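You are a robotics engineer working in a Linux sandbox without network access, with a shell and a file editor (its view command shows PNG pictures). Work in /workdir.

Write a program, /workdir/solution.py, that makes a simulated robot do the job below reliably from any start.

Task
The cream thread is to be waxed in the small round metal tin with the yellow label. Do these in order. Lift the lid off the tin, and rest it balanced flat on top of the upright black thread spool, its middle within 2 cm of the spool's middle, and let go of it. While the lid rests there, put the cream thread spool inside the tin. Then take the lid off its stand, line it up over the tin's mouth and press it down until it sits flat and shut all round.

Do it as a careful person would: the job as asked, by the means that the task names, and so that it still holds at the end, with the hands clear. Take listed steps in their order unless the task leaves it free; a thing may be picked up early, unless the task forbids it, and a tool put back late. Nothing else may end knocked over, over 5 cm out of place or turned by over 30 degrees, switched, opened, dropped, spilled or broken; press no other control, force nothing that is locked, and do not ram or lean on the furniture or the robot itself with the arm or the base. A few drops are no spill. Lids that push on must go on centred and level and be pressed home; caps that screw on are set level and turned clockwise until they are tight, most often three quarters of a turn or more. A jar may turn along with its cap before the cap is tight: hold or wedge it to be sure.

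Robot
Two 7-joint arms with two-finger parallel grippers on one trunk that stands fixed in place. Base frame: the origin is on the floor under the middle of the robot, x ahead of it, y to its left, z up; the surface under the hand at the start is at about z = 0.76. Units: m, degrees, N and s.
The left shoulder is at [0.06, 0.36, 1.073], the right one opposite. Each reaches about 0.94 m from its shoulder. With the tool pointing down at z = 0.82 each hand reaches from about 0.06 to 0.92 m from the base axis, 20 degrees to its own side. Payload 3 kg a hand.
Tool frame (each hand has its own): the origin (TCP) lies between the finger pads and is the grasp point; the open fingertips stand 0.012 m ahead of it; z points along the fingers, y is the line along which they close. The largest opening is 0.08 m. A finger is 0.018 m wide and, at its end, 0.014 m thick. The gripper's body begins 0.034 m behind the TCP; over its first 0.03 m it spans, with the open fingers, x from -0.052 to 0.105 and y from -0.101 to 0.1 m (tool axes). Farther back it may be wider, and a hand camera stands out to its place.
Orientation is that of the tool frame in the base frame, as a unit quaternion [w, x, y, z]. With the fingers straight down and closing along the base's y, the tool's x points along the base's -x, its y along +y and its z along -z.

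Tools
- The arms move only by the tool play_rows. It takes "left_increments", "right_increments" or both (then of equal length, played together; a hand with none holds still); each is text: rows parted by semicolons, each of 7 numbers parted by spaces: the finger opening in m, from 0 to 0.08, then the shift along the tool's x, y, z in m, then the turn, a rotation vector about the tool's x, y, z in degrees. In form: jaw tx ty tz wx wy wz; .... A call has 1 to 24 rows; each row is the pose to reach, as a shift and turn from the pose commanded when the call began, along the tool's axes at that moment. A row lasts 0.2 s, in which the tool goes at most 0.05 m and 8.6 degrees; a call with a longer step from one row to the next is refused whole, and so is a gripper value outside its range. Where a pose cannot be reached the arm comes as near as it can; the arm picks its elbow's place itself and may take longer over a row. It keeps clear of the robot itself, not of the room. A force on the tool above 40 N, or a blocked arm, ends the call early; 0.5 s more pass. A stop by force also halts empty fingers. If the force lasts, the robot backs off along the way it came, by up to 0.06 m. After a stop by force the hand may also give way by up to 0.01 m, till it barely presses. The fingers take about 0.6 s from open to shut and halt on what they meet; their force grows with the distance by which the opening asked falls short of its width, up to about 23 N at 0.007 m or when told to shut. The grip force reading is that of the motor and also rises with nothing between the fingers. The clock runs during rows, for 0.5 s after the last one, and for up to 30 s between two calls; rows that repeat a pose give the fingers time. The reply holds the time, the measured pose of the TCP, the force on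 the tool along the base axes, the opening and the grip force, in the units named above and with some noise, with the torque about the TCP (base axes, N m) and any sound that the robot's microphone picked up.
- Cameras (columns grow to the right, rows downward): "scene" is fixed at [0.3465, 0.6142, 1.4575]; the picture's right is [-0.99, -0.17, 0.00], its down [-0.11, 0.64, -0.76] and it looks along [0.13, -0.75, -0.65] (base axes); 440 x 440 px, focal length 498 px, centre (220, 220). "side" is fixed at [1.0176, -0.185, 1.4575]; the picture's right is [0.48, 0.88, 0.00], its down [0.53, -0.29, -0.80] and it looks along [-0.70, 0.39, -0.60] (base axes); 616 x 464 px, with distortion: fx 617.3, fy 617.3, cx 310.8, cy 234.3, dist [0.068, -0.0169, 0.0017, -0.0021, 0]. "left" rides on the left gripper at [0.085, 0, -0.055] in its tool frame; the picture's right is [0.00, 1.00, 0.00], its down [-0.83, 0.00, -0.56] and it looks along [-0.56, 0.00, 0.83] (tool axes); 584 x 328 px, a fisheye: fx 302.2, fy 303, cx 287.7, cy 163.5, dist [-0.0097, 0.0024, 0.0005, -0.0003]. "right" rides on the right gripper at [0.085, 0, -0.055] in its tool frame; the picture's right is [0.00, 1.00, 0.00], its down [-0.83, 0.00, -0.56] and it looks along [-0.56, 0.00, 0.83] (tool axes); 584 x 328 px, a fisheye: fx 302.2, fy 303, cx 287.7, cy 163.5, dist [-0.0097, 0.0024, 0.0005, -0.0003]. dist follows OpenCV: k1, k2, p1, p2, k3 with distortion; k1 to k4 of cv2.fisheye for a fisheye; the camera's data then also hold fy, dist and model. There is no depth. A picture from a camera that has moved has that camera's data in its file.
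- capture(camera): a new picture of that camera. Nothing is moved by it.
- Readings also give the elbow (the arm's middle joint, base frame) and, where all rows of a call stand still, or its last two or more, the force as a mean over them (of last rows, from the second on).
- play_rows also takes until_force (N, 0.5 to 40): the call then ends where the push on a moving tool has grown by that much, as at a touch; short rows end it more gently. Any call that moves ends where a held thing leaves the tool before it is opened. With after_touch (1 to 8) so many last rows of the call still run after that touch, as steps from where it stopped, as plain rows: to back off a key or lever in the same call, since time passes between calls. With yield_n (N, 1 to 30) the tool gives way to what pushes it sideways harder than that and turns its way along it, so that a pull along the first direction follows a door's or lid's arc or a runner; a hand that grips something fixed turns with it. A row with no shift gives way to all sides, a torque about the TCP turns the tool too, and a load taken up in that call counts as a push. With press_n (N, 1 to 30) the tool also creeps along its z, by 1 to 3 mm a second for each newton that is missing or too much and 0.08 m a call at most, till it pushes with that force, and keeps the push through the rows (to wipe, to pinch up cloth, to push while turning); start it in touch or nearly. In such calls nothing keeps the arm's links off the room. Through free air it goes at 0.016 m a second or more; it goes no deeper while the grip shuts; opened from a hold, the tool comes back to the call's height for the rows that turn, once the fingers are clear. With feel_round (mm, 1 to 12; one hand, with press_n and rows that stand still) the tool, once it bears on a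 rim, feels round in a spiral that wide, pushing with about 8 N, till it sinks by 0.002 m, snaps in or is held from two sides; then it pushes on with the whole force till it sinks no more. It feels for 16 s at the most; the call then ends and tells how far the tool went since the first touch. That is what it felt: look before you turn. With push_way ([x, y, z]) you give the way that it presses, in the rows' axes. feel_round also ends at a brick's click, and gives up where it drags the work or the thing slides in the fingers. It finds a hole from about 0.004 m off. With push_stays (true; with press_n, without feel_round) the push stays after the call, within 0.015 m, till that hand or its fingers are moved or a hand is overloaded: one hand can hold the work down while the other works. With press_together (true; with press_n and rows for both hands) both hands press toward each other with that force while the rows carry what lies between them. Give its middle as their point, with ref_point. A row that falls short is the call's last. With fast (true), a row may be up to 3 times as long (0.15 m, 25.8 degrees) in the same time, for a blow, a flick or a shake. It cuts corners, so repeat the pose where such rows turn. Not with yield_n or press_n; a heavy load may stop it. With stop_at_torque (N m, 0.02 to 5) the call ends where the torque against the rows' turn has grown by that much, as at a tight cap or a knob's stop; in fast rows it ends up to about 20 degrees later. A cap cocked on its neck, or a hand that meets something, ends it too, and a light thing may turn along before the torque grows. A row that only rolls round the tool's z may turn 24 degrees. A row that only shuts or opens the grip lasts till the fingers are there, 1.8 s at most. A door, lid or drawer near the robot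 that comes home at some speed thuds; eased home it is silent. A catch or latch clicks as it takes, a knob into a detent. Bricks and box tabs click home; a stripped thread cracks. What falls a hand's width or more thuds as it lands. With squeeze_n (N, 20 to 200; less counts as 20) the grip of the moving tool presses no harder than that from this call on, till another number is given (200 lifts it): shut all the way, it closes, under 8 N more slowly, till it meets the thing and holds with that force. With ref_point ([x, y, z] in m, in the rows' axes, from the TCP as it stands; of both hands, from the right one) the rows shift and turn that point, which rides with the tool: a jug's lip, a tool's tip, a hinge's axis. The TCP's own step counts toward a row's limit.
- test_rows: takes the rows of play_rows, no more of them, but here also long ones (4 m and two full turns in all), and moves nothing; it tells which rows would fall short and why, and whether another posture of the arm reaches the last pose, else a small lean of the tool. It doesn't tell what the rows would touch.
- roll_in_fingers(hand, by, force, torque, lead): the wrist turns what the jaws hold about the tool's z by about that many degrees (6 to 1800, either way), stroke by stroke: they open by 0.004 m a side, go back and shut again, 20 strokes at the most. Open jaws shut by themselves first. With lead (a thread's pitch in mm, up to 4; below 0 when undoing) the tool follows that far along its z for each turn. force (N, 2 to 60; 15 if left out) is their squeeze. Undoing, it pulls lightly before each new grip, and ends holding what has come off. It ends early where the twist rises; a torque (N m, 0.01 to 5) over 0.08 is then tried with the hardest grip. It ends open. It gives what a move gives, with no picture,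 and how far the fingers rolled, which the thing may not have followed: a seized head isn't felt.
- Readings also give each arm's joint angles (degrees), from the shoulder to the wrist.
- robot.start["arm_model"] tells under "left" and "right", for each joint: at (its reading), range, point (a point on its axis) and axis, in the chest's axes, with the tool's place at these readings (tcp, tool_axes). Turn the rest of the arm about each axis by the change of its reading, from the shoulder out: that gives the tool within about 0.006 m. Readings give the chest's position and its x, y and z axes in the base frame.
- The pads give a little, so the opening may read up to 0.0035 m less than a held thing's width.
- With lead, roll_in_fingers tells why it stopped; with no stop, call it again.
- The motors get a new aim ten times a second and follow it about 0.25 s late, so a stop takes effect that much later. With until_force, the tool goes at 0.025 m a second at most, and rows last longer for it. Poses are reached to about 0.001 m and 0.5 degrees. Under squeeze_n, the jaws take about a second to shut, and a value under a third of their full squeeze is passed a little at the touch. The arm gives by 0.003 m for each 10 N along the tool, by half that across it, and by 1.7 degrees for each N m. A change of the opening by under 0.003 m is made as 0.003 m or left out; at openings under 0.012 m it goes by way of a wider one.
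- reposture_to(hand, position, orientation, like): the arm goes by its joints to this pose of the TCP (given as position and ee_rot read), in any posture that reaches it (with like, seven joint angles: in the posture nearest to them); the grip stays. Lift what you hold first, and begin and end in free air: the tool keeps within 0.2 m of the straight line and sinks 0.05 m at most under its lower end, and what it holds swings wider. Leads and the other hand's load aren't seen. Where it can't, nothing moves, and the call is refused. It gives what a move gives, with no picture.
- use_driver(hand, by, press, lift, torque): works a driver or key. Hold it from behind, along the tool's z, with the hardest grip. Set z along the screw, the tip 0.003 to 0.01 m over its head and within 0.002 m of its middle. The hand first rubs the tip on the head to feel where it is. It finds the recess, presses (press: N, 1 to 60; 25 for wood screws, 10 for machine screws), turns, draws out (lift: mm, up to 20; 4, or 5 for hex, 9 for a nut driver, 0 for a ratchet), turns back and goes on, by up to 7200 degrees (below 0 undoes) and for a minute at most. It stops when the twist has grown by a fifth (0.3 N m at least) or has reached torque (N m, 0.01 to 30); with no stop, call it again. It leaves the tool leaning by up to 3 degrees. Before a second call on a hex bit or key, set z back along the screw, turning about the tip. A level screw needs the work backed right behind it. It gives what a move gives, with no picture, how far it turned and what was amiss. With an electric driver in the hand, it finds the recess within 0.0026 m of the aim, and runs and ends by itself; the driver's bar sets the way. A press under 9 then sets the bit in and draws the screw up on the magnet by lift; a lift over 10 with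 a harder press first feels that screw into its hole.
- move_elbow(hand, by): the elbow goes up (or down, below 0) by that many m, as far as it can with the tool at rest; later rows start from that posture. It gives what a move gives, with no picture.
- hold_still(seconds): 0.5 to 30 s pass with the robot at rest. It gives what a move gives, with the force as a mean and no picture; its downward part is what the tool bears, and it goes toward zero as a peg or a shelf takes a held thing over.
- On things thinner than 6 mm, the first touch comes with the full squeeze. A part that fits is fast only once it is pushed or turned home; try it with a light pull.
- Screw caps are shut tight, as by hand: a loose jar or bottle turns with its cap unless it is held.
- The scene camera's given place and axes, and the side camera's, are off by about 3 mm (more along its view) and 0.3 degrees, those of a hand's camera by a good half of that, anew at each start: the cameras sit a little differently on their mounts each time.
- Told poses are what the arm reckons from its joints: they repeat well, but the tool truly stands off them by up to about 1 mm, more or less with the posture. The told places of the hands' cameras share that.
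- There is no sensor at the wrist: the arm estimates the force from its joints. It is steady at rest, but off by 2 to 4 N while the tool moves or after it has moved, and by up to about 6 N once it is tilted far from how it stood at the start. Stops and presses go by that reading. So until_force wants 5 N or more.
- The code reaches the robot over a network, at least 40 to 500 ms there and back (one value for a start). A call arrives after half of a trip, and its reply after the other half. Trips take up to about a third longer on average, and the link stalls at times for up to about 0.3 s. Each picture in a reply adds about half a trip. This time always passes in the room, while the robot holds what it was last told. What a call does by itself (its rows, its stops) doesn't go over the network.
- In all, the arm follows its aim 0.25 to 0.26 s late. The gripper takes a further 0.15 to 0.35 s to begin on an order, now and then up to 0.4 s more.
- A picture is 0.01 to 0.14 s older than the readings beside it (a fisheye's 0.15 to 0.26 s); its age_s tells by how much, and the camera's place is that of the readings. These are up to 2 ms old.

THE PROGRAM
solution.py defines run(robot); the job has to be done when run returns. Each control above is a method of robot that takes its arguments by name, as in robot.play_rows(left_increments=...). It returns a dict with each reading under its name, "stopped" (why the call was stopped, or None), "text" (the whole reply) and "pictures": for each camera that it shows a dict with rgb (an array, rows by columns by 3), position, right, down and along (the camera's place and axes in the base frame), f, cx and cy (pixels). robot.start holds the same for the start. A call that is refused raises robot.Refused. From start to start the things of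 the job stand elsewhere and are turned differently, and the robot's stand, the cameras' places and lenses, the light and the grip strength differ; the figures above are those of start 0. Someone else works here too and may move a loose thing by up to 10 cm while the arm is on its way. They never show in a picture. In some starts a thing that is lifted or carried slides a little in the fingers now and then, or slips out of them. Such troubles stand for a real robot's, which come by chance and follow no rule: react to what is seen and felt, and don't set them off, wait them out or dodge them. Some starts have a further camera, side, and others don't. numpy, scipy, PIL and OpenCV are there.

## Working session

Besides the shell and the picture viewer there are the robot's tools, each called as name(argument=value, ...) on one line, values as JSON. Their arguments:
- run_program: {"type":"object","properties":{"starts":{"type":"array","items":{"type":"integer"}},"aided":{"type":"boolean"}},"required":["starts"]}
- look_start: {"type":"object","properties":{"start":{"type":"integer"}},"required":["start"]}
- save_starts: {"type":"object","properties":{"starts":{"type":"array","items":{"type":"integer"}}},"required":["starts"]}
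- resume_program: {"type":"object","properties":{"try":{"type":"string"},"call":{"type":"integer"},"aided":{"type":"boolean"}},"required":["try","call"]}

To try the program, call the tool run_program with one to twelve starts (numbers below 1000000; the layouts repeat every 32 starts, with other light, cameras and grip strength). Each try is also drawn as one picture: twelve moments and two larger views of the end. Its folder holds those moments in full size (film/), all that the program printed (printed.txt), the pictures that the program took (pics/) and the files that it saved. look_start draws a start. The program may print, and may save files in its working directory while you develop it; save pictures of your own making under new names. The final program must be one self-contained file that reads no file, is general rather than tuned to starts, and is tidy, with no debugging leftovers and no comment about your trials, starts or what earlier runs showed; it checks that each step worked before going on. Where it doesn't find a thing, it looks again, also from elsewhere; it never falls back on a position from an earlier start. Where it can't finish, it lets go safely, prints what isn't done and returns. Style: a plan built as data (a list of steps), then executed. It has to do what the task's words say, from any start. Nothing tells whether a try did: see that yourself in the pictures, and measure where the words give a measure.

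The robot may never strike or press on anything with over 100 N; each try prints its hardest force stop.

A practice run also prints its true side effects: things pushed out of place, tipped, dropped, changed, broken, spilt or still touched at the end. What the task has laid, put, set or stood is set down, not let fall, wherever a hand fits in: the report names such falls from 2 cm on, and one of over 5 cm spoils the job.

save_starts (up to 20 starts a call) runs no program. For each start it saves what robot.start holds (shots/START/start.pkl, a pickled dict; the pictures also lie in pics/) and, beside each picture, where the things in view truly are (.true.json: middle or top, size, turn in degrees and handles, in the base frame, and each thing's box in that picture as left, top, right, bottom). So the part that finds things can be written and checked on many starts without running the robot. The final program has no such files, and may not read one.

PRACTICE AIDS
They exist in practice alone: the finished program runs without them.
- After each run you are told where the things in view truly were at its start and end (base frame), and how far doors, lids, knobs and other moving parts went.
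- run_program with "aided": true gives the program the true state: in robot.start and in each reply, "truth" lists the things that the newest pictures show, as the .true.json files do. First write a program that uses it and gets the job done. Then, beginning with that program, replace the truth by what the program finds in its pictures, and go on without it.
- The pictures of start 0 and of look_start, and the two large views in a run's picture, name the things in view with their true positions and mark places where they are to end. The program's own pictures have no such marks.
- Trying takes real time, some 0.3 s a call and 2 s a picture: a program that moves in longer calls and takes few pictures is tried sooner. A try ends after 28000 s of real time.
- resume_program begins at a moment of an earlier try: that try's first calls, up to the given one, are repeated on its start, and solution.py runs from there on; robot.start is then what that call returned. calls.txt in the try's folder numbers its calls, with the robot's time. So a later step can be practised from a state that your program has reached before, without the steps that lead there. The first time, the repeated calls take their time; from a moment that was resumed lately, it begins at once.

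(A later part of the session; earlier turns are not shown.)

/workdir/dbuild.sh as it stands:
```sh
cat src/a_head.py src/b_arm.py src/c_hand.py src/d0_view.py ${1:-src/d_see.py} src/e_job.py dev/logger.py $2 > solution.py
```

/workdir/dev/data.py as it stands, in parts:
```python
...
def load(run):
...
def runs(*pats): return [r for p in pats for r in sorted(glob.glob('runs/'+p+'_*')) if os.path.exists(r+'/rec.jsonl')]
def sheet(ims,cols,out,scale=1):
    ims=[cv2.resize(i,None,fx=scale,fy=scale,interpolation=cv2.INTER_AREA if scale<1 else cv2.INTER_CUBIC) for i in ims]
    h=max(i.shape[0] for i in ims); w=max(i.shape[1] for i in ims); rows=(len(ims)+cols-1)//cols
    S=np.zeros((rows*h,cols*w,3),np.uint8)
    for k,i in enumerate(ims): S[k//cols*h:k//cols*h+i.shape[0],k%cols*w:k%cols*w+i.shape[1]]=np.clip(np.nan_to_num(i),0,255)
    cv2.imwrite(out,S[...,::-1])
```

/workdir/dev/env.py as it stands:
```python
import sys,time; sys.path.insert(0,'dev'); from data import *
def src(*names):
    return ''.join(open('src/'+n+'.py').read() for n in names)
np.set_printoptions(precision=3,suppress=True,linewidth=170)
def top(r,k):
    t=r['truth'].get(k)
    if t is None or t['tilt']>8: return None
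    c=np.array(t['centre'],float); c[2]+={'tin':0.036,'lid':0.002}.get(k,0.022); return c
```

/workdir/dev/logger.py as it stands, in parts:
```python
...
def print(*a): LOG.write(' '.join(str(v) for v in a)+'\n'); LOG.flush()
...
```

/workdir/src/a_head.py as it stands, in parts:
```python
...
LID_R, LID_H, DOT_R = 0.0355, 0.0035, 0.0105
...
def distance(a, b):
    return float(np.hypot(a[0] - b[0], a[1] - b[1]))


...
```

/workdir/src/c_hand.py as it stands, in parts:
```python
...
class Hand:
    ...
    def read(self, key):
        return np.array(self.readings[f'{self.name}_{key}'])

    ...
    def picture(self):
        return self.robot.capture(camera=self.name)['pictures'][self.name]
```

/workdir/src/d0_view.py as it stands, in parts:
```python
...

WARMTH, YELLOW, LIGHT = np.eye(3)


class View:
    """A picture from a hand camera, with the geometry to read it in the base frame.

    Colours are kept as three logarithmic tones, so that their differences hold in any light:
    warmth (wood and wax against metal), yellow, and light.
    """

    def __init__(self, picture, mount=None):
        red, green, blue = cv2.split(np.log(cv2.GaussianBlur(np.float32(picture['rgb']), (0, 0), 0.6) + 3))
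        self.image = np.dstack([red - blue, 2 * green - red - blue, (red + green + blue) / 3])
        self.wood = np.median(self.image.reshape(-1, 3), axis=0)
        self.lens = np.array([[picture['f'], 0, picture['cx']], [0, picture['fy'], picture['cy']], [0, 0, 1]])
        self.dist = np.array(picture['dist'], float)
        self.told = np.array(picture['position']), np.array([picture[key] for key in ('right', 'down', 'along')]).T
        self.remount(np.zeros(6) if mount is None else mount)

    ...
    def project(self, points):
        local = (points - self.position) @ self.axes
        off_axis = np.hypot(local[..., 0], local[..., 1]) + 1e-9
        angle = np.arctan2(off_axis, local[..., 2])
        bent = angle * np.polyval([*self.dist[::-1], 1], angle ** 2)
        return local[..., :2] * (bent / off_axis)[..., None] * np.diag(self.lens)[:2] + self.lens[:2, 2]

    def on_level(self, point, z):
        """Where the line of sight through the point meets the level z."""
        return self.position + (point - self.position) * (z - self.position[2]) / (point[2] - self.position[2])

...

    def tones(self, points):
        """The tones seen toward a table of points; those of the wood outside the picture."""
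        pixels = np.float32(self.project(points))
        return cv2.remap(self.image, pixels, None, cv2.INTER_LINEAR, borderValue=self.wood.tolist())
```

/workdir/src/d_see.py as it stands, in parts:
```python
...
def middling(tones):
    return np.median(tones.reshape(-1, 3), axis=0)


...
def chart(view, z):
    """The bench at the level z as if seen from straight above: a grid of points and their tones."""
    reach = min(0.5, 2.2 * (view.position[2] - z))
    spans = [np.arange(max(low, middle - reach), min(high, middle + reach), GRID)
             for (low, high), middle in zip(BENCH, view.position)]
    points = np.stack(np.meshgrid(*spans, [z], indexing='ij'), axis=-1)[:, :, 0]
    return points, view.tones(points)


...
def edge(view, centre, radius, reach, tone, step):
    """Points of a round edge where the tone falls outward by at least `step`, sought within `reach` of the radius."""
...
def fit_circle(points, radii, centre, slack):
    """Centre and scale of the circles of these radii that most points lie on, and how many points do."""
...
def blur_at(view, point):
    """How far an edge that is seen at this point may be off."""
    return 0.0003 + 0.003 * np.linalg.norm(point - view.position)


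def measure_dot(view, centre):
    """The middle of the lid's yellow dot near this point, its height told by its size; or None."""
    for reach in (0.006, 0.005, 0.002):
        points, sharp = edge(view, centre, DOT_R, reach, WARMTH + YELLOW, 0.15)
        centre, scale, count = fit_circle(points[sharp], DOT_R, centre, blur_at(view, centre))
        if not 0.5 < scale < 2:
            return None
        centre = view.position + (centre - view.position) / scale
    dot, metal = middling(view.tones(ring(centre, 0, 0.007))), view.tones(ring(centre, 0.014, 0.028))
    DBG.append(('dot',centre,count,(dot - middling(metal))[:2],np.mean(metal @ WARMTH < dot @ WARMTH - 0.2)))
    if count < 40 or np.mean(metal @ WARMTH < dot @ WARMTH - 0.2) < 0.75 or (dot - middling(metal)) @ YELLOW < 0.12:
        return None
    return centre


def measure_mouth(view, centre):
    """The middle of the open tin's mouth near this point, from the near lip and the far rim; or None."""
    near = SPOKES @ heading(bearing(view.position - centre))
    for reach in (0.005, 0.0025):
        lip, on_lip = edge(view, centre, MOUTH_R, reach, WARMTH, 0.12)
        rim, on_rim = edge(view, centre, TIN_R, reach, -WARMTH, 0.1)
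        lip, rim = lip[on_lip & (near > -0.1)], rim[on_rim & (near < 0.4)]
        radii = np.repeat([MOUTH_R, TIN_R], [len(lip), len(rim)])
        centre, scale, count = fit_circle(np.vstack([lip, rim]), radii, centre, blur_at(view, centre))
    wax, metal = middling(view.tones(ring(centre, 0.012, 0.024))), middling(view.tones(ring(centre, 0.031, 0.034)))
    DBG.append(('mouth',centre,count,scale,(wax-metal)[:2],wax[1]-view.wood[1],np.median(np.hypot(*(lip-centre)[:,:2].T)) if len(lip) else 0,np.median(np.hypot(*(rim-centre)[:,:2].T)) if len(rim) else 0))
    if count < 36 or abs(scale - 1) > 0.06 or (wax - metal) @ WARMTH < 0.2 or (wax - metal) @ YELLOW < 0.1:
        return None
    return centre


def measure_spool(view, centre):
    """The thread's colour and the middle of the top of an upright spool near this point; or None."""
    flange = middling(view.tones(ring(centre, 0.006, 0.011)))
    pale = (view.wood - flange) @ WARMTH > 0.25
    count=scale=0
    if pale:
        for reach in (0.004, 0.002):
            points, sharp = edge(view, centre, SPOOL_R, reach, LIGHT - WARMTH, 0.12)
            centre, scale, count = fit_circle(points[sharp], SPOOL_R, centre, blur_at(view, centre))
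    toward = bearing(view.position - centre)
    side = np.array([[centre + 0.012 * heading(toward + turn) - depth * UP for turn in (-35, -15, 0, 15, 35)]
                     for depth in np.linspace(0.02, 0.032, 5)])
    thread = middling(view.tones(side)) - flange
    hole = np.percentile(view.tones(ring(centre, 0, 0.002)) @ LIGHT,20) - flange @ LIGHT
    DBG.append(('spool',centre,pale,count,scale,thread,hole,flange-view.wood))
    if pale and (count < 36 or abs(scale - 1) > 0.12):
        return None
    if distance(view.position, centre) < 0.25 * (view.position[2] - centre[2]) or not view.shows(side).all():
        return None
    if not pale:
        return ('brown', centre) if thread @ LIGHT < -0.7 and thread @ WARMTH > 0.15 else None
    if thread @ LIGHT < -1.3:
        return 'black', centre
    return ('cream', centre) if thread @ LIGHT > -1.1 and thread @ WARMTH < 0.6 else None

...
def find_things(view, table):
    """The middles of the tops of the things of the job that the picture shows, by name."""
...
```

View /workdir/m.png

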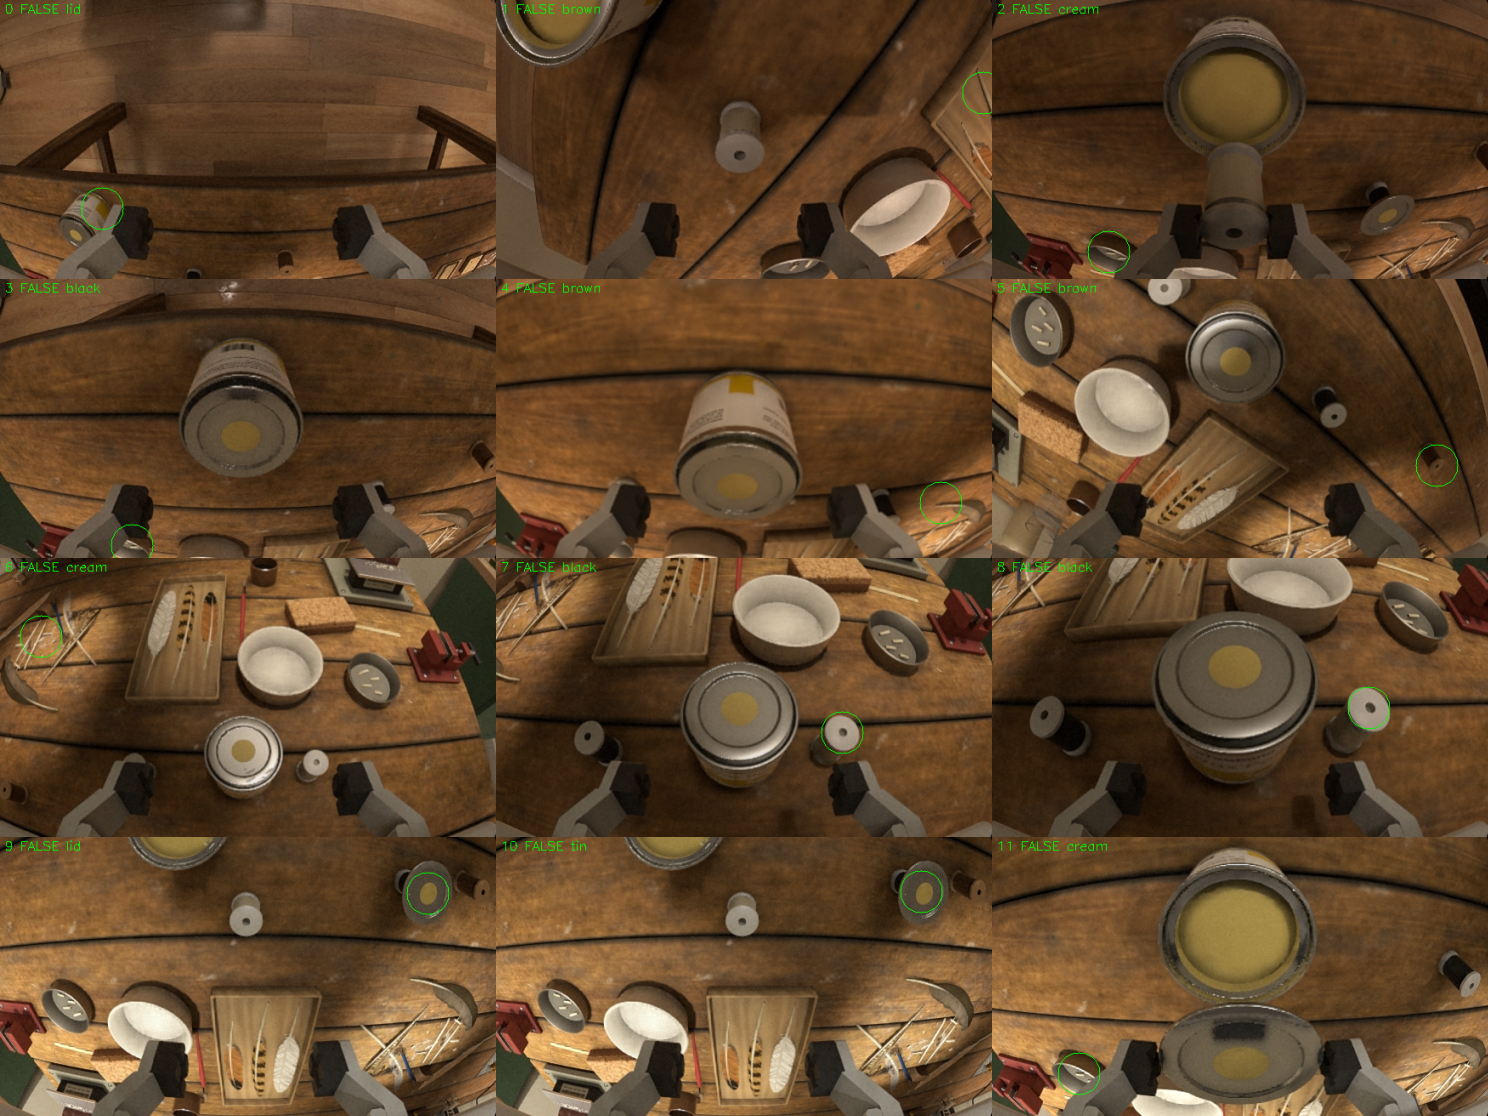

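```bash
cd /workdir && ls shots/3 shots/3/pics; python - <<'E'
import json,pickle
d=json.load(open('/workdir/shots/3/pics/000_left.true.json')); print(type(d)); print(str(d)[:900])
s=pickle.load(open('/workdir/shots/3/start.pkl','rb')); print(s.keys(), s['pictures']['left'].keys())
E
```

```text
shots/3:
pics
start.pkl

shots/3/pics:
000_left.json
000_left.png
000_left.true.json
000_right.json
000_right.png
000_right.true.json
000_scene.json
000_scene.png
000_scene.true.json
000_side.json
000_side.png
000_side.true.json
<class 'dict'>
{'time_s': 0.0, 'things': [{'name': 'small wax polish tin', 'centre': [0.373, -0.031, 0.795], 'size': [0.072, 0.072, 0.071], 'yaw': 86.0, 'tilt': 0, 'foot_top_z': [0.76, 0.831], 'box': [-1, -144, 106, -60]}, {'name': 'lid', 'centre': [0.373, -0.031, 0.833], 'size': [0.071, 0.071, 0.004], 'yaw': 86.0, 'tilt': 0, 'foot_top_z': [0.832, 0.835]}, {'name': 'thread spool', 'centre': [0.489, 0.133, 0.781], 'size': [0.028, 0.028, 0.043], 'yaw': -133.0, 'tilt': 0, 'foot_top_z': [0.76, 0.803], 'box': [160, -100, 210, -58]}, {'name': 'thread spool', 'centre': [0.468, -0.15, 0.781], 'size': [0.028, 0.028, 0.043], 'yaw': 6.0, 'tilt': 0, 'foot_top_z': [0.76, 0.803], 'box': [-24, -61, 31, -1]}, {'name': 'barred wing feather', 'centre': [0.669, 0.286, 0.764], 'size': [0.192, 0.021, 0.008], 'yaw': -21.0, 'tilt': 0, 'foot_top_z': [0.76, 0.768], 'box': [300, -1, 383, 141]}, {'name': 'speckled pheasant feath
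dict_keys(['stopped', 'text', 'clock', 'left_position', 'left_ee_rot', 'left_force', 'left_moment', 'left_finger_gap', 'left_grasp_force', 'left_joint angles', 'left_elbow', 'right_position', 'right_ee_rot', 'right_force', 'right_moment', 'right_finger_gap', 'right_grasp_force', 'right_joint angles', 'right_elbow', 'chest position', 'chest axes', 'pictures', 'arm_model']) dict_keys(['position', 'right', 'down', 'along', 'f', 'cx', 'cy', 'fy', 'dist', 'model', 'age_s', 'rgb'])
```

```bash
cd /workdir && cat > dev/feat.py <<'E'
exec(open('dev/evalsee.py').read().split("if __name__")[0])
import pickle
D=[r for x in runs(*sys.argv[1].split(',')) for r in load(x)]
rows=[]
for r in D:
    v=View(r['pic']); DBG.clear(); find_things(v,0.76)
    for d in DBG:
        c=d[1]; ang=np.degrees(np.arctan2(distance(c,v.position),v.position[2]-c[2])); rng=np.linalg.norm(c-v.position)
        lab='none'; err=0
        for k in {'dot':['lid'],'mouth':['tin'],'spool':['black','cream','brown']}[d[0]]:
            p=top(r,k)
            if p is not None and distance(v.on_level(c,p[2]),p)<0.012: lab=k; err=c[2]-p[2]
        rows.append((d[0],lab,ang,rng,err,np.hstack([np.ravel(x) for x in d[2:]]).astype(float),r['file'],v.project(c)))
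pickle.dump(rows,open('/tmp/rows.pkl','wb'))
E
OMP_NUM_THREADS=1 python dev/feat.py 023,024; cat > /tmp/q.py <<'E'
import pickle,numpy as np
np.set_printoptions(precision=2,suppress=True,linewidth=190)
rows=pickle.load(open('/tmp/rows.pkl','rb'))
def pc(kind,lab,cond=lambda r:True):
    a=np.array([np.r_[r[2],r[3],r[4]*1000,r[5]] for r in rows if r[0]==kind and r[1]==lab and cond(r)])
    print(kind,lab,len(a))
    if len(a): print(np.percentile(a,[0,3,10,50,90,97,100],axis=0))
E
cat /tmp/q.py - > /tmp/q2.py <<'E'
print('ang rng err count dW dY share'); pc('dot','lid'); pc('dot','none',lambda r:r[5][0]>34 and r[5][3]>.6)
print('ang rng err count scale dW dY Yw rlip rrim'); pc('mouth','tin',lambda r:r[5][0]>25); pc('mouth','none',lambda r:r[5][0]>25)
print('ang rng err pale count scale tW tY tL hole fW fY fL')
for k in ('black','cream','brown'): pc('spool',k)
pc('spool','none',lambda r:r[5][1]>30)
E
python /tmp/q2.py
```

```text
ang rng err count dW dY share
dot lid 178
[[ 16.24   0.1  -93.57  18.     0.08   0.09   0.45]
 [ 16.94   0.1   -1.65  40.24   0.47   0.33   0.9 ]
 [ 21.71   0.13   0.64  57.     0.49   0.35   1.  ]
 [ 37.31   0.17   4.32  60.     0.52   0.37   1.  ]
 [ 52.11   0.25  14.53  60.     0.57   0.4    1.  ]
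 [ 60.39   0.31  38.49  60.     0.6    0.41   1.  ]
 [ 66.01   0.37  54.12  60.     0.71   0.42   1.  ]]
dot none 10
[[48.88  0.33  0.   37.    0.32  0.05  0.67]
 [50.39  0.35  0.   37.    0.32  0.06  0.69]
 [53.9   0.4   0.   37.    0.33  0.1   0.72]
 [64.56  0.52  0.   38.5   0.5   0.17  0.78]
 [72.12  0.77  0.   44.3   0.81  0.48  0.91]
 [72.16  0.81  0.   46.19  1.97  1.6   0.97]
 [72.18  0.83  0.   47.    2.47  2.08  1.  ]]
ang rng err count scale dW dY Yw rlip rrim
mouth tin 37
[[ 2.86  0.09 -0.   26.    0.95  0.    0.    0.    0.03  0.03]
 [11.    0.11 -0.   26.16  0.96  0.    0.    0.    0.03  0.03]
 [26.01  0.12 -0.   28.6   0.98  0.15  0.17  0.16  0.03  0.04]
 [33.03  0.13 -0.   47.    1.03  0.46  0.35  0.29  0.03  0.04]
 [56.45  0.27 -0.   62.    1.06  0.52  0.38  0.3   0.03  0.04]
 [58.68  0.34 -0.   63.92  1.06  0.53  0.4   0.31  0.03  0.04]
 [62.54  0.36 -0.   64.    1.06  0.53  0.4   0.32  0.03  0.04]]
mouth none 4
[[35.4   0.24  0.   26.    0.93 -0.47 -0.11 -0.07  0.03  0.03]
 [35.67  0.24  0.   26.09  0.93 -0.46 -0.11 -0.07  0.03  0.03]
 [36.29  0.25  0.   26.3   0.94 -0.44 -0.11 -0.07  0.03  0.03]
 [41.19  0.29  0.   29.5   0.95 -0.32 -0.06 -0.03  0.03  0.03]
 [49.05  0.3   0.   33.4   0.96  0.13  0.22  0.2   0.03  0.04]
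 [50.57  0.31  0.   33.82  0.97  0.25  0.3   0.26  0.03  0.04]
 [51.22  0.31  0.   34.    0.97  0.3   0.33  0.28  0.03  0.04]]
ang rng err pale count scale tW tY tL hole fW fY fL
spool black 118
[[22.21  0.11  0.    1.    3.    0.8  -0.07 -0.15 -2.44 -2.7  -0.75 -0.16 -0.11]
 [23.12  0.12  0.    1.    9.59  1.01  0.26 -0.11 -2.39 -2.54 -0.67 -0.16  0.12]
 [33.47  0.19  0.    1.   47.    1.03  0.31 -0.08 -2.33 -2.07 -0.66 -0.14  0.28]
 [50.79  0.29  0.    1.   57.    1.08  0.39 -0.   -2.2  -0.85 -0.61 -0.13  0.57]
 [62.72  0.34  0.    1.   60.    1.11  0.47  0.04 -1.64 -0.44 -0.53 -0.1   0.72]
 [67.73  0.38  0.    1.   60.    1.12  0.51  0.06 -1.25  0.17 -0.47 -0.09  0.82]
 [68.95  0.45  0.    1.   60.    1.77  0.55  0.09  0.13  0.4  -0.44 -0.08  0.9 ]]
spool cream 116
[[16.18  0.14  0.    1.   40.    0.99  0.06  0.02 -1.44 -1.59 -0.79 -0.18  0.33]
 [22.28  0.14  0.    1.   42.9   1.    0.15  0.06 -1.17 -1.44 -0.77 -0.18  0.44]
 [25.46  0.17  0.    1.   51.    1.01  0.2   0.07 -1.07 -1.22 -0.75 -0.16  0.54]
 [45.92  0.25  0.    1.   59.    1.03  0.32  0.1  -0.83 -0.87 -0.65 -0.14  0.86]
 [59.75  0.34  0.    1.   60.    1.07  0.44  0.13 -0.38 -0.6  -0.57 -0.11  1.15]
 [65.45  0.44  0.    1.   60.    1.09  0.48  0.14 -0.32 -0.47 -0.54 -0.1   1.25]
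 [66.78  0.52  0.    1.   60.    1.1   0.61  0.16 -0.29 -0.36 -0.53 -0.08  1.3 ]]
spool brown 58
[[23.23  0.14  0.    0.    0.    0.   -0.01 -0.07 -1.57 -2.32 -0.12 -0.06 -0.15]
 [23.31  0.15  0.    0.    0.    0.    0.13 -0.06 -1.51 -2.27 -0.11 -0.05 -0.09]
 [29.01  0.17  0.    0.    0.    0.    0.28 -0.04 -1.46 -2.11 -0.09 -0.04 -0.07]
 [51.71  0.32  0.    0.    0.    0.    0.47  0.01 -1.28 -1.73 -0.01  0.    0.09]
 [61.84  0.42  0.    0.    0.    0.    0.54  0.08 -1.13 -0.92  0.05  0.02  0.36]
 [64.41  0.47  0.    0.    0.    0.    0.59  0.1  -0.72 -0.72  0.08  0.04  0.4 ]
 [68.15  0.52  0.    0.    0.    0.    0.67  0.12 -0.13 -0.62  0.11  0.05  0.48]]
spool none 68
[[38.67  0.16  0.    1.   31.    0.87  0.01 -0.03 -1.68 -0.71 -0.68 -0.16 -1.31]
 [49.4   0.22  0.    1.   31.    0.87  0.03  0.   -1.34 -0.54 -0.67 -0.15  0.09]
 [52.19  0.25  0.    1.   31.    0.88  0.29  0.02 -0.89 -0.42 -0.65 -0.13  0.39]
 [63.4   0.34  0.    1.   34.    1.08  0.49  0.1  -0.31 -0.13 -0.56 -0.1   0.73]
 [69.67  0.46  0.    1.   39.3   1.11  0.6   0.15  0.11 -0.   -0.46 -0.04  1.  ]
 [70.34  0.58  0.    1.   41.99  1.13  0.7   0.17  0.2   0.06 -0.38 -0.02  1.07]
 [71.51  0.59  0.    1.   43.    1.13  0.76  0.37  0.39  0.4  -0.35 -0.01  1.13]]
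```

```bash
cd /workdir && cat /tmp/q.py - > /tmp/q2.py <<'E'
R=[r for r in rows if r[0]=='dot' and r[1]=='lid' and r[5][0]>=40]
import collections
by=collections.defaultdict(list)
for r in R: by[r[6].split('/')[1]+r[6][-8:-4]].append(r)
for k,v in by.items():
    v=sorted(v,key=lambda r:r[3]/np.cos(np.radians(r[2])))
    print(k,' '.join('%d/%.2f:%.1f'%(r[2],r[3],100*r[4]/(r[3]*np.cos(np.radians(r[2])))) for r in v[::2]))
for r in rows:
    if r[0]=='dot' and r[1]=='lid' and r[5][0]<50: print(r[2:])
E
python /tmp/q2.py
```

```text
023_start19left 37/0.12:3.6 33/0.17:3.3 33/0.17:3.1 33/0.17:2.4 27/0.19:3.1 33/0.19:1.8 51/0.15:2.6 51/0.15:2.8 51/0.17:2.5 56/0.17:1.3 49/0.30:21.5
023_start19ight 36/0.10:5.7 17/0.23:4.2
023_start3left 35/0.10:2.7 26/0.15:4.2 37/0.14:4.3 37/0.14:1.7 21/0.17:9.8 26/0.18:5.4 26/0.18:5.9 38/0.16:1.0 23/0.21:1.2 45/0.28:20.4 56/0.36:-1.6
024_start0left 35/0.10:5.0 26/0.15:3.4 37/0.14:2.6 37/0.14:2.6 21/0.17:9.2 45/0.14:3.1 26/0.18:2.8 26/0.18:3.9 49/0.14:1.6 23/0.21:2.1 41/0.19:1.1
024_start10left 35/0.11:0.4 16/0.23:0.7 45/0.30:14.3
024_start10ight 37/0.12:5.6 36/0.14:2.7 37/0.14:3.0 20/0.17:9.2 38/0.15:3.7 25/0.18:5.2 44/0.14:1.6 48/0.14:1.7 22/0.21:4.3
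024_start15left 33/0.17:-0.1 28/0.20:-0.9 33/0.19:1.1 51/0.15:-0.4 51/0.18:1.8 56/0.17:-0.2 59/0.29:19.7
024_start15ight 34/0.10:2.0 16/0.23:1.4
024_start18left 52/0.32:20.8
024_start18ight 35/0.10:5.8 26/0.14:5.5 38/0.13:4.8 37/0.14:4.1 37/0.14:2.9 21/0.17:7.7 39/0.15:2.8 26/0.18:4.5 26/0.18:4.8 22/0.20:6.8 16/0.23:3.7
024_start5left 35/0.10:4.5 51/0.10:0.4 36/0.14:2.8 37/0.14:2.9 21/0.17:9.1 38/0.15:1.2 37/0.16:2.5 25/0.18:4.1 48/0.14:1.1 16/0.24:-0.1 50/0.30:22.9
024_start5ight 38/0.26:13.9
024_start8left 42/0.28:17.2
024_start8ight 35/0.10:6.6 26/0.14:6.6 37/0.13:7.1 21/0.16:11.9 21/0.17:10.2 25/0.17:7.6 25/0.17:8.1 38/0.16:2.4 22/0.21:3.6
(np.float64(60.50227184461055), np.float64(0.27120365791948087), np.float64(0.005062288765674716), array([34.  ,  0.47,  0.34,  1.  ]), 'runs/023_start19/pics/130_right.png', array([465.56, 254.47]))
(np.float64(66.0145977082838), np.float64(0.3263615071660664), np.float64(-0.09356721846465876), array([26.  ,  0.08,  0.09,  0.45]), 'runs/023_start19/pics/154_left.png', array([260.45, 256.8 ]))
(np.float64(41.76214705584034), np.float64(0.23791875554166403), np.float64(0.020332548977113563), array([46.  ,  0.54,  0.39,  1.  ]), 'runs/024_start10/pics/103_right.png', array([503.72,  66.19]))
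(np.float64(57.81244547242964), np.float64(0.2076796557639118), np.float64(0.0006706136737123503), array([39.  ,  0.5 ,  0.35,  0.65]), 'runs/024_start10/pics/105_right.png', array([575.34, 122.67]))
(np.float64(59.936036509034686), np.float64(0.2507926804799101), np.float64(0.013261269624035843), array([34.  ,  0.5 ,  0.35,  0.98]), 'runs/024_start10/pics/113_right.png', array([558.04, 170.8 ]))
(np.float64(60.138441017335836), np.float64(0.3654866899013938), np.float64(0.05412198153718295), array([44.  ,  0.42,  0.35,  0.86]), 'runs/024_start15/pics/008_left.png', array([ 30.11, 237.28]))
(np.float64(63.579980881941594), np.float64(0.25865365954020036), np.float64(-0.0746874578106076), array([18.  ,  0.45,  0.29,  0.99]), 'runs/024_start15/pics/092_left.png', array([275.55, 244.36]))
(np.float64(59.64231567853703), np.float64(0.2908643482593723), np.float64(0.028998141948201384), array([43.  ,  0.43,  0.36,  0.86]), 'runs/024_start15/pics/106_left.png', array([562.87, 112.11]))
(np.float64(62.60649050131025), np.float64(0.28886247858509434), np.float64(0.004494601932657383), array([34.  ,  0.47,  0.33,  1.  ]), 'runs/024_start8/pics/123_right.png', array([559.42, 194.13]))
```

```bash
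cd /workdir && cat > /tmp/c.py <<'E'
exec(open('dev/evalsee.py').read().split("if __name__")[0])
def crop(r,c,h=0.04,n=280):
    v=View(r['pic']); g=np.linspace(-h,h,n); X,Y=np.meshgrid(g,g,indexing='ij'); P=np.stack([c[0]+X,c[1]+Y,0*X+c[2]],-1)
    im=cv2.remap(r['pic']['rgb'],np.float32(v.project(P)),None,cv2.INTER_CUBIC); t=v.tones(P)@(WARMTH+YELLOW)
    im2=np.dstack([t*150]*3).clip(0,255).astype(np.uint8)
    pts,sharp=edge(v,c,DOT_R,0.006,WARMTH+YELLOW,0.15)
    for p in pts[sharp]: q=(p-c)[:2]/h*n/2+n/2; cv2.circle(im2,(int(q[1]),int(q[0])),1,(255,0,0),-1)
    print(fit_circle(pts[sharp],DOT_R,c,blur_at(v,c)),c)
    return [im,im2]
ims=[]
for run in ('024_start10','024_start5','024_start8'):
    d=load('runs/'+run)
    for k in (0,3,5): ims+=crop(d[k],top(d[k],'lid'))
sheet(ims,6,'m.png',0.9)
E
python /tmp/c.py
```

```text
(array([ 0.31 , -0.053,  0.835]), np.float64(1.146363779916627), np.int64(56)) [ 0.309 -0.057  0.835]
(array([ 0.305, -0.054,  0.835]), np.float64(1.0168068333986802), np.int64(60)) [ 0.309 -0.057  0.835]
(array([ 0.305, -0.057,  0.835]), np.float64(1.0962555628146244), np.int64(59)) [ 0.309 -0.057  0.835]
(array([ 0.415, -0.103,  0.835]), np.float64(1.2068686971773943), np.int64(49)) [ 0.419 -0.105  0.835]
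(array([ 0.419, -0.107,  0.835]), np.float64(1.1419360727426011), np.int64(58)) [ 0.419 -0.105  0.835]
(array([ 0.416, -0.105,  0.835]), np.float64(1.0301293308179), np.int64(60)) [ 0.419 -0.105  0.835]
(array([ 0.359, -0.011,  0.835]), np.float64(1.1710259572422186), np.int64(57)) [ 0.36  -0.011  0.835]
(array([ 0.358, -0.008,  0.835]), np.float64(1.053315035115341), np.int64(60)) [ 0.36  -0.011  0.835]
(array([ 0.357, -0.01 ,  0.835]), np.float64(1.1045451647682398), np.int64(60)) [ 0.36  -0.011  0.835]
```

View /workdir/m.png

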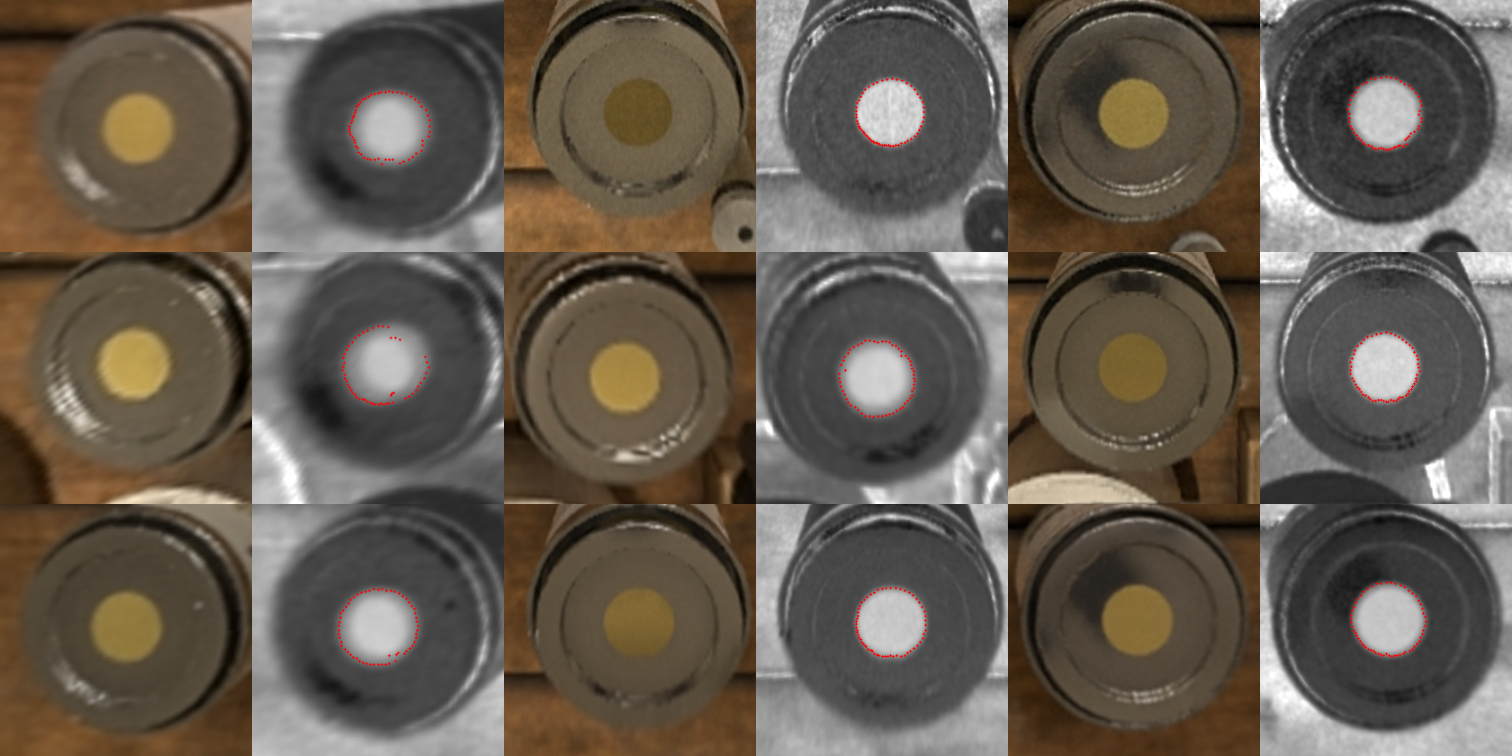

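```bash
cd /workdir && python - <<'E'
s=open('src/d0_view.py').read()
s=s.replace('''WARMTH, YELLOW, LIGHT = np.eye(3)


class View:
    """A picture from a hand camera, with the geometry to read it in the base frame.

    Colours are kept as three logarithmic tones, so that their differences hold in any light:
    warmth (wood and wax against metal), yellow, and light.
    """
''','''# Tones are weights on the logarithms of red, green and blue; their differences hold in any light.
WARMTH, YELLOW, LIGHT = np.array([[1, 0, -1], [-1, 2, -1], [1 / 3, 1 / 3, 1 / 3]], np.float32)


class View:
    """A picture from a hand camera, with the geometry to read it in the base frame."""
''')
s=s.replace('''        red, green, blue = cv2.split(np.log(cv2.GaussianBlur(np.float32(picture['rgb']), (0, 0), 0.6) + 3))
        self.image = np.dstack([red - blue, 2 * green - red - blue, (red + green + blue) / 3])
        self.wood = np.median(self.image.reshape(-1, 3), axis=0)
''','''        self.image = cv2.GaussianBlur(np.float32(picture['rgb']), (0, 0), 0.6) + 3
        self.wood = np.log(np.median(self.image.reshape(-1, 3), axis=0))
''')
s=s[:s.index('    def tones(')]+'''    def colours(self, points):
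        """The logarithms of the colours seen toward a table of points; the wood's outside the picture."""
        pixels = np.float32(self.project(points))
        return np.log(cv2.remap(self.image, pixels, None, cv2.INTER_LINEAR, borderValue=np.exp(self.wood).tolist()))
'''
open('src/d0_view.py','w').write(s)
s=open('src/d_see.py').read()
s=s.replace('view.tones(','view.colours(')
s=s.replace('''    fall = cv2.filter2D(view.colours(points) @ tone, -1, 2 * kernel / np.abs(kernel).sum())[:, width:-width]
    best = points[np.arange(len(points)), fall.argmax(1) + width]
''','''    colours, kernel = view.colours(points), 2 * kernel / np.abs(kernel).sum()
    fall = cv2.filter2D(colours @ tone, -1, kernel)[:, width:-width]
    change = np.linalg.norm(cv2.filter2D(np.exp(colours), -1, kernel), axis=2)[:, width:-width]
    strongest = np.argmax(change * (fall > 0.6 * fall.max(1, keepdims=True)), axis=1)
    best = points[np.arange(len(points)), strongest + width]
''')
s=s.replace("(dot - middling(metal))[:2]","(dot - middling(metal))@TT").replace("(wax-metal)[:2],wax[1]-view.wood[1]","(wax-metal)@TT[:,:2],(wax-view.wood)@YELLOW").replace("thread,hole,flange-view.wood","thread@TT,hole,(flange-view.wood)@TT").replace("DBG=[]","DBG=[]; TT=np.array([WARMTH,YELLOW,LIGHT]).T").replace("(dot - middling(metal))@TT","(dot - middling(metal))@TT[:,:2]")
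s=s.replace("np.median(np.hypot(*(lip","1000*np.median(np.hypot(*(lip").replace("np.median(np.hypot(*(rim","1000*np.median(np.hypot(*(rim")
open('src/d_see.py','w').write(s)
E
OMP_NUM_THREADS=1 python dev/feat.py 023,024; python /tmp/q2.py | head -16; cat /tmp/q.py - > /tmp/q3.py <<'E'
print('ang rng err count dW dY share'); pc('dot','lid'); pc('dot','none',lambda r:r[5][0]>34 and r[5][3]>.6)
print('ang rng err count scale dW dY Yw rlip rrim'); pc('mouth','tin',lambda r:r[5][0]>25 and r[3]<.2); pc('mouth','tin',lambda r:r[5][0]>25 and r[3]>.2);pc('mouth','none',lambda r:r[5][0]>25)
print('ang rng err pale count scale tW tY tL hole fW fY fL')
for k in ('black','cream','brown'): pc('spool',k,lambda r:r[2]<62)
pc('spool','none',lambda r:r[5][1]>30 and r[2]<62)
E
python /tmp/q3.py
```

```text
023_start19left 37/0.12:3.5 33/0.17:4.5 32/0.17:4.8 26/0.18:4.9 27/0.19:4.5 51/0.14:8.0 51/0.14:5.7 51/0.14:4.9 51/0.16:5.6 56/0.17:3.0 49/0.34:7.5
023_start19ight 36/0.10:4.5 17/0.22:5.3
023_start3left 35/0.10:3.3 26/0.15:5.1 37/0.14:3.8 38/0.14:4.2 21/0.18:5.5 26/0.18:4.9 26/0.18:5.0 38/0.16:2.8 23/0.21:2.9 45/0.32:5.8
024_start0left 35/0.10:4.7 26/0.15:4.5 37/0.14:3.4 37/0.14:3.1 21/0.17:5.5 39/0.15:3.7 26/0.18:3.0 26/0.18:4.3 49/0.14:2.3 23/0.21:3.7 41/0.18:4.8
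024_start10left 35/0.11:0.4 16/0.23:2.5 45/0.32:4.7
024_start10ight 37/0.12:3.6 36/0.14:3.1 37/0.14:3.5 20/0.17:5.5 38/0.15:4.2 44/0.14:3.1 26/0.18:4.3 48/0.13:3.6 22/0.21:4.4 58/0.20:3.8
024_start15left 32/0.17:3.0 28/0.19:2.3 33/0.19:2.8 51/0.15:0.6 51/0.17:2.9 56/0.17:2.1 59/0.34:3.6
024_start15ight 34/0.10:1.5 16/0.23:3.4
024_start18left 52/0.36:5.7
024_start18ight 35/0.10:4.7 26/0.15:4.8 38/0.13:5.0 37/0.14:3.5 21/0.17:5.1 45/0.14:4.3 26/0.18:4.4 26/0.18:4.8 22/0.20:5.1 16/0.22:5.4
024_start5left 35/0.10:4.4 51/0.10:1.3 36/0.14:2.7 37/0.14:2.9 21/0.18:4.7 38/0.15:2.8 37/0.16:2.4 26/0.18:3.2 48/0.14:2.3 16/0.23:4.1 50/0.34:8.6
024_start5ight 38/0.29:4.5
024_start8left 42/0.31:5.3
024_start8ight 35/0.10:6.3 26/0.14:6.4 37/0.14:5.7 37/0.14:5.7 21/0.17:6.9 39/0.15:5.6 25/0.18:5.5 26/0.18:5.8 49/0.13:5.0 16/0.22:6.3
(np.float64(60.35012891866143), np.float64(0.2735496330023083), np.float64(0.003275406759449262), array([47.  ,  0.46,  0.34,  1.  ]), 'runs/023_start19/pics/130_right.png', array([465.18, 253.75]))
(np.float64(66.04414538596376), np.float64(0.31350045878412836), np.float64(-0.08819142261444923), array([26.  ,  0.1 ,  0.09,  0.47]), 'runs/023_start19/pics/154_left.png', array([259.92, 256.92]))
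ang rng err count dW dY share
dot lid 175
[[ 16.26   0.1  -88.19  26.     0.1    0.09   0.47]
 [ 16.93   0.1    0.99  48.32   0.47   0.34   1.  ]
 [ 21.81   0.12   2.84  59.4    0.49   0.35   1.  ]
 [ 37.3    0.16   5.2   60.     0.52   0.37   1.  ]
 [ 52.08   0.24   9.43  60.     0.57   0.4    1.  ]
 [ 60.09   0.33  12.83  60.     0.6    0.41   1.  ]
 [ 66.04   0.45  18.72  60.     0.65   0.42   1.  ]]
dot none 15
[[48.62  0.32  0.   35.    0.23 -0.01  0.71]
 [48.76  0.33  0.   35.    0.24  0.01  0.72]
 [49.02  0.34  0.   35.4   0.26  0.07  0.72]
 [64.89  0.52  0.   39.    0.5   0.26  0.8 ]
 [72.05  0.71  0.   48.4   2.33  2.04  0.98]
 [72.09  0.87  0.   53.16  2.45  2.11  0.99]
 [72.12  0.97  0.   54.    2.5   2.11  1.  ]]
ang rng err count scale dW dY Yw rlip rrim
mouth tin 24
[[ 2.87  0.09 -0.   28.    0.95  0.    0.    0.   26.61 34.19]
 [ 7.53  0.11 -0.   30.07  0.95  0.15  0.05  0.14 26.72 34.31]
 [25.46  0.12 -0.   32.    0.96  0.34  0.24  0.21 26.82 34.64]
 [27.04  0.13 -0.   51.    1.03  0.45  0.34  0.24 28.87 36.97]
 [56.63  0.17 -0.   56.7   1.04  0.54  0.38  0.29 29.34 37.36]
 [58.55  0.18 -0.   59.    1.05  0.56  0.38  0.3  29.47 37.59]
 [58.73  0.19 -0.   59.    1.05  0.56  0.38  0.31 29.49 37.66]]
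mouth tin 11
[[29.59  0.2  -0.   26.    0.98  0.    0.    0.   27.48 35.11]
 [32.73  0.21 -0.   26.9   0.98  0.09  0.08  0.06 27.48 35.17]
 [40.05  0.23 -0.   29.    0.98  0.31  0.27  0.19 27.5  35.3 ]
 [47.64  0.26 -0.   43.    1.    0.43  0.35  0.26 28.09 35.98]
 [51.2   0.34 -0.   51.    1.05  0.48  0.42  0.28 29.44 37.74]
 [59.03  0.35 -0.   53.8   1.06  0.51  0.42  0.29 29.86 38.13]
 [62.39  0.36 -0.   55.    1.07  0.53  0.42  0.29 30.04 38.3 ]]
mouth none 4
[[35.28  0.24  0.   26.    0.93 -0.41 -0.07 -0.03 26.03 33.69]
 [35.55  0.24  0.   26.    0.93 -0.4  -0.07 -0.03 26.05 33.74]
 [36.2   0.25  0.   26.    0.93 -0.39 -0.07 -0.03 26.09 33.83]
 [41.14  0.29  0.   29.    0.95 -0.24 -0.05 -0.01 26.61 34.3 ]
 [49.    0.3   0.   32.7   0.97  0.14  0.21  0.19 27.26 34.89]
 [50.52  0.31  0.   32.91  0.98  0.22  0.28  0.24 27.34 35.02]
 [51.18  0.31  0.   33.    0.98  0.26  0.31  0.27 27.37 35.08]]
ang rng err pale count scale tW tY tL hole fW fY fL
spool black 96
[[22.22  0.11  0.    1.    2.    0.85 -0.07 -0.23 -2.45 -2.7  -0.73 -0.22 -0.01]
 [23.02  0.12  0.    1.   20.9   0.99  0.21 -0.15 -2.41 -2.54 -0.67 -0.2   0.17]
 [31.85  0.17  0.    1.   47.    1.    0.32 -0.11 -2.34 -2.12 -0.64 -0.18  0.29]
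 [47.8   0.27  0.    1.   56.    1.03  0.4  -0.01 -2.19 -1.09 -0.55 -0.15  0.57]
 [59.39  0.34  0.    1.   60.    1.08  0.49  0.08 -1.44 -0.44 -0.47 -0.11  0.72]
 [60.42  0.38  0.    1.   60.    1.09  0.54  0.11 -1.07  0.   -0.41 -0.07  0.74]
 [61.18  0.45  0.    1.   60.    1.86  0.65  0.14  0.13  0.31 -0.37 -0.02  0.9 ]]
spool cream 108
[[ 16.15   0.14 -87.     0.     0.     0.    -0.41  -0.06  -1.45  -1.59  -0.77  -0.24   0.11]
 [ 22.25   0.14   0.     1.    42.47   0.98   0.12   0.04  -1.17  -1.44  -0.76  -0.2    0.42]
 [ 24.94   0.16   0.     1.    53.7    0.99   0.2    0.06  -1.07  -1.23  -0.74  -0.19   0.53]
 [ 43.69   0.24   0.     1.    60.     1.     0.31   0.09  -0.83  -0.86  -0.62  -0.16   0.82]
 [ 57.85   0.34   0.     1.    60.     1.01   0.44   0.14  -0.36  -0.61  -0.52  -0.11   1.16]
 [ 59.61   0.45   0.     1.    60.     1.02   0.49   0.15  -0.31  -0.51  -0.48  -0.08   1.25]
 [ 61.82   0.52   0.     1.    60.     1.02   0.6    0.23   0.41  -0.35  -0.19  -0.04   1.3 ]]
spool brown 52
[[23.23  0.14  0.    0.    0.    0.   -0.08 -0.15 -1.57 -2.32 -0.1  -0.08 -0.15]
 [23.3   0.15  0.    0.    0.    0.    0.07 -0.08 -1.47 -2.27 -0.09 -0.07 -0.1 ]
 [28.76  0.17  0.    0.    0.    0.    0.27 -0.06 -1.41 -2.11 -0.07 -0.05 -0.07]
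 [48.77  0.29  0.    0.    0.    0.    0.45  0.01 -1.27 -1.72  0.01 -0.01  0.06]
 [59.57  0.43  0.    0.    0.    0.    0.53  0.08 -1.11 -0.92  0.08  0.02  0.25]
 [60.49  0.48  0.    0.    0.    0.    0.6   0.09 -0.58 -0.7   0.13  0.07  0.33]
 [61.69  0.52  0.    0.    0.    0.    0.68  0.1  -0.14 -0.59  0.18  0.1   0.49]]
spool none 21
[[38.66  0.16  0.    1.   31.    0.86  0.01  0.   -1.08 -0.82 -0.72 -0.17 -1.3 ]
 [39.63  0.19  0.    1.   31.    0.87  0.01  0.01 -0.93 -0.68 -0.71 -0.16 -0.48]
 [52.55  0.22  0.    1.   31.    0.87  0.02  0.02 -0.64 -0.45 -0.55 -0.16  0.1 ]
 [58.66  0.38  0.    1.   36.    0.92  0.48  0.07 -0.16 -0.22 -0.45 -0.09  0.57]
 [61.04  0.42  0.    1.   41.    1.08  0.63  0.17  0.11  0.01 -0.4  -0.01  0.99]
 [61.31  0.54  0.    1.   41.    1.09  0.74  0.17  0.2   0.22 -0.36 -0.    1.08]
 [61.6   0.55  0.    1.   41.    1.09  0.85  0.18  0.33  0.44 -0.32 -0.    1.09]]
```

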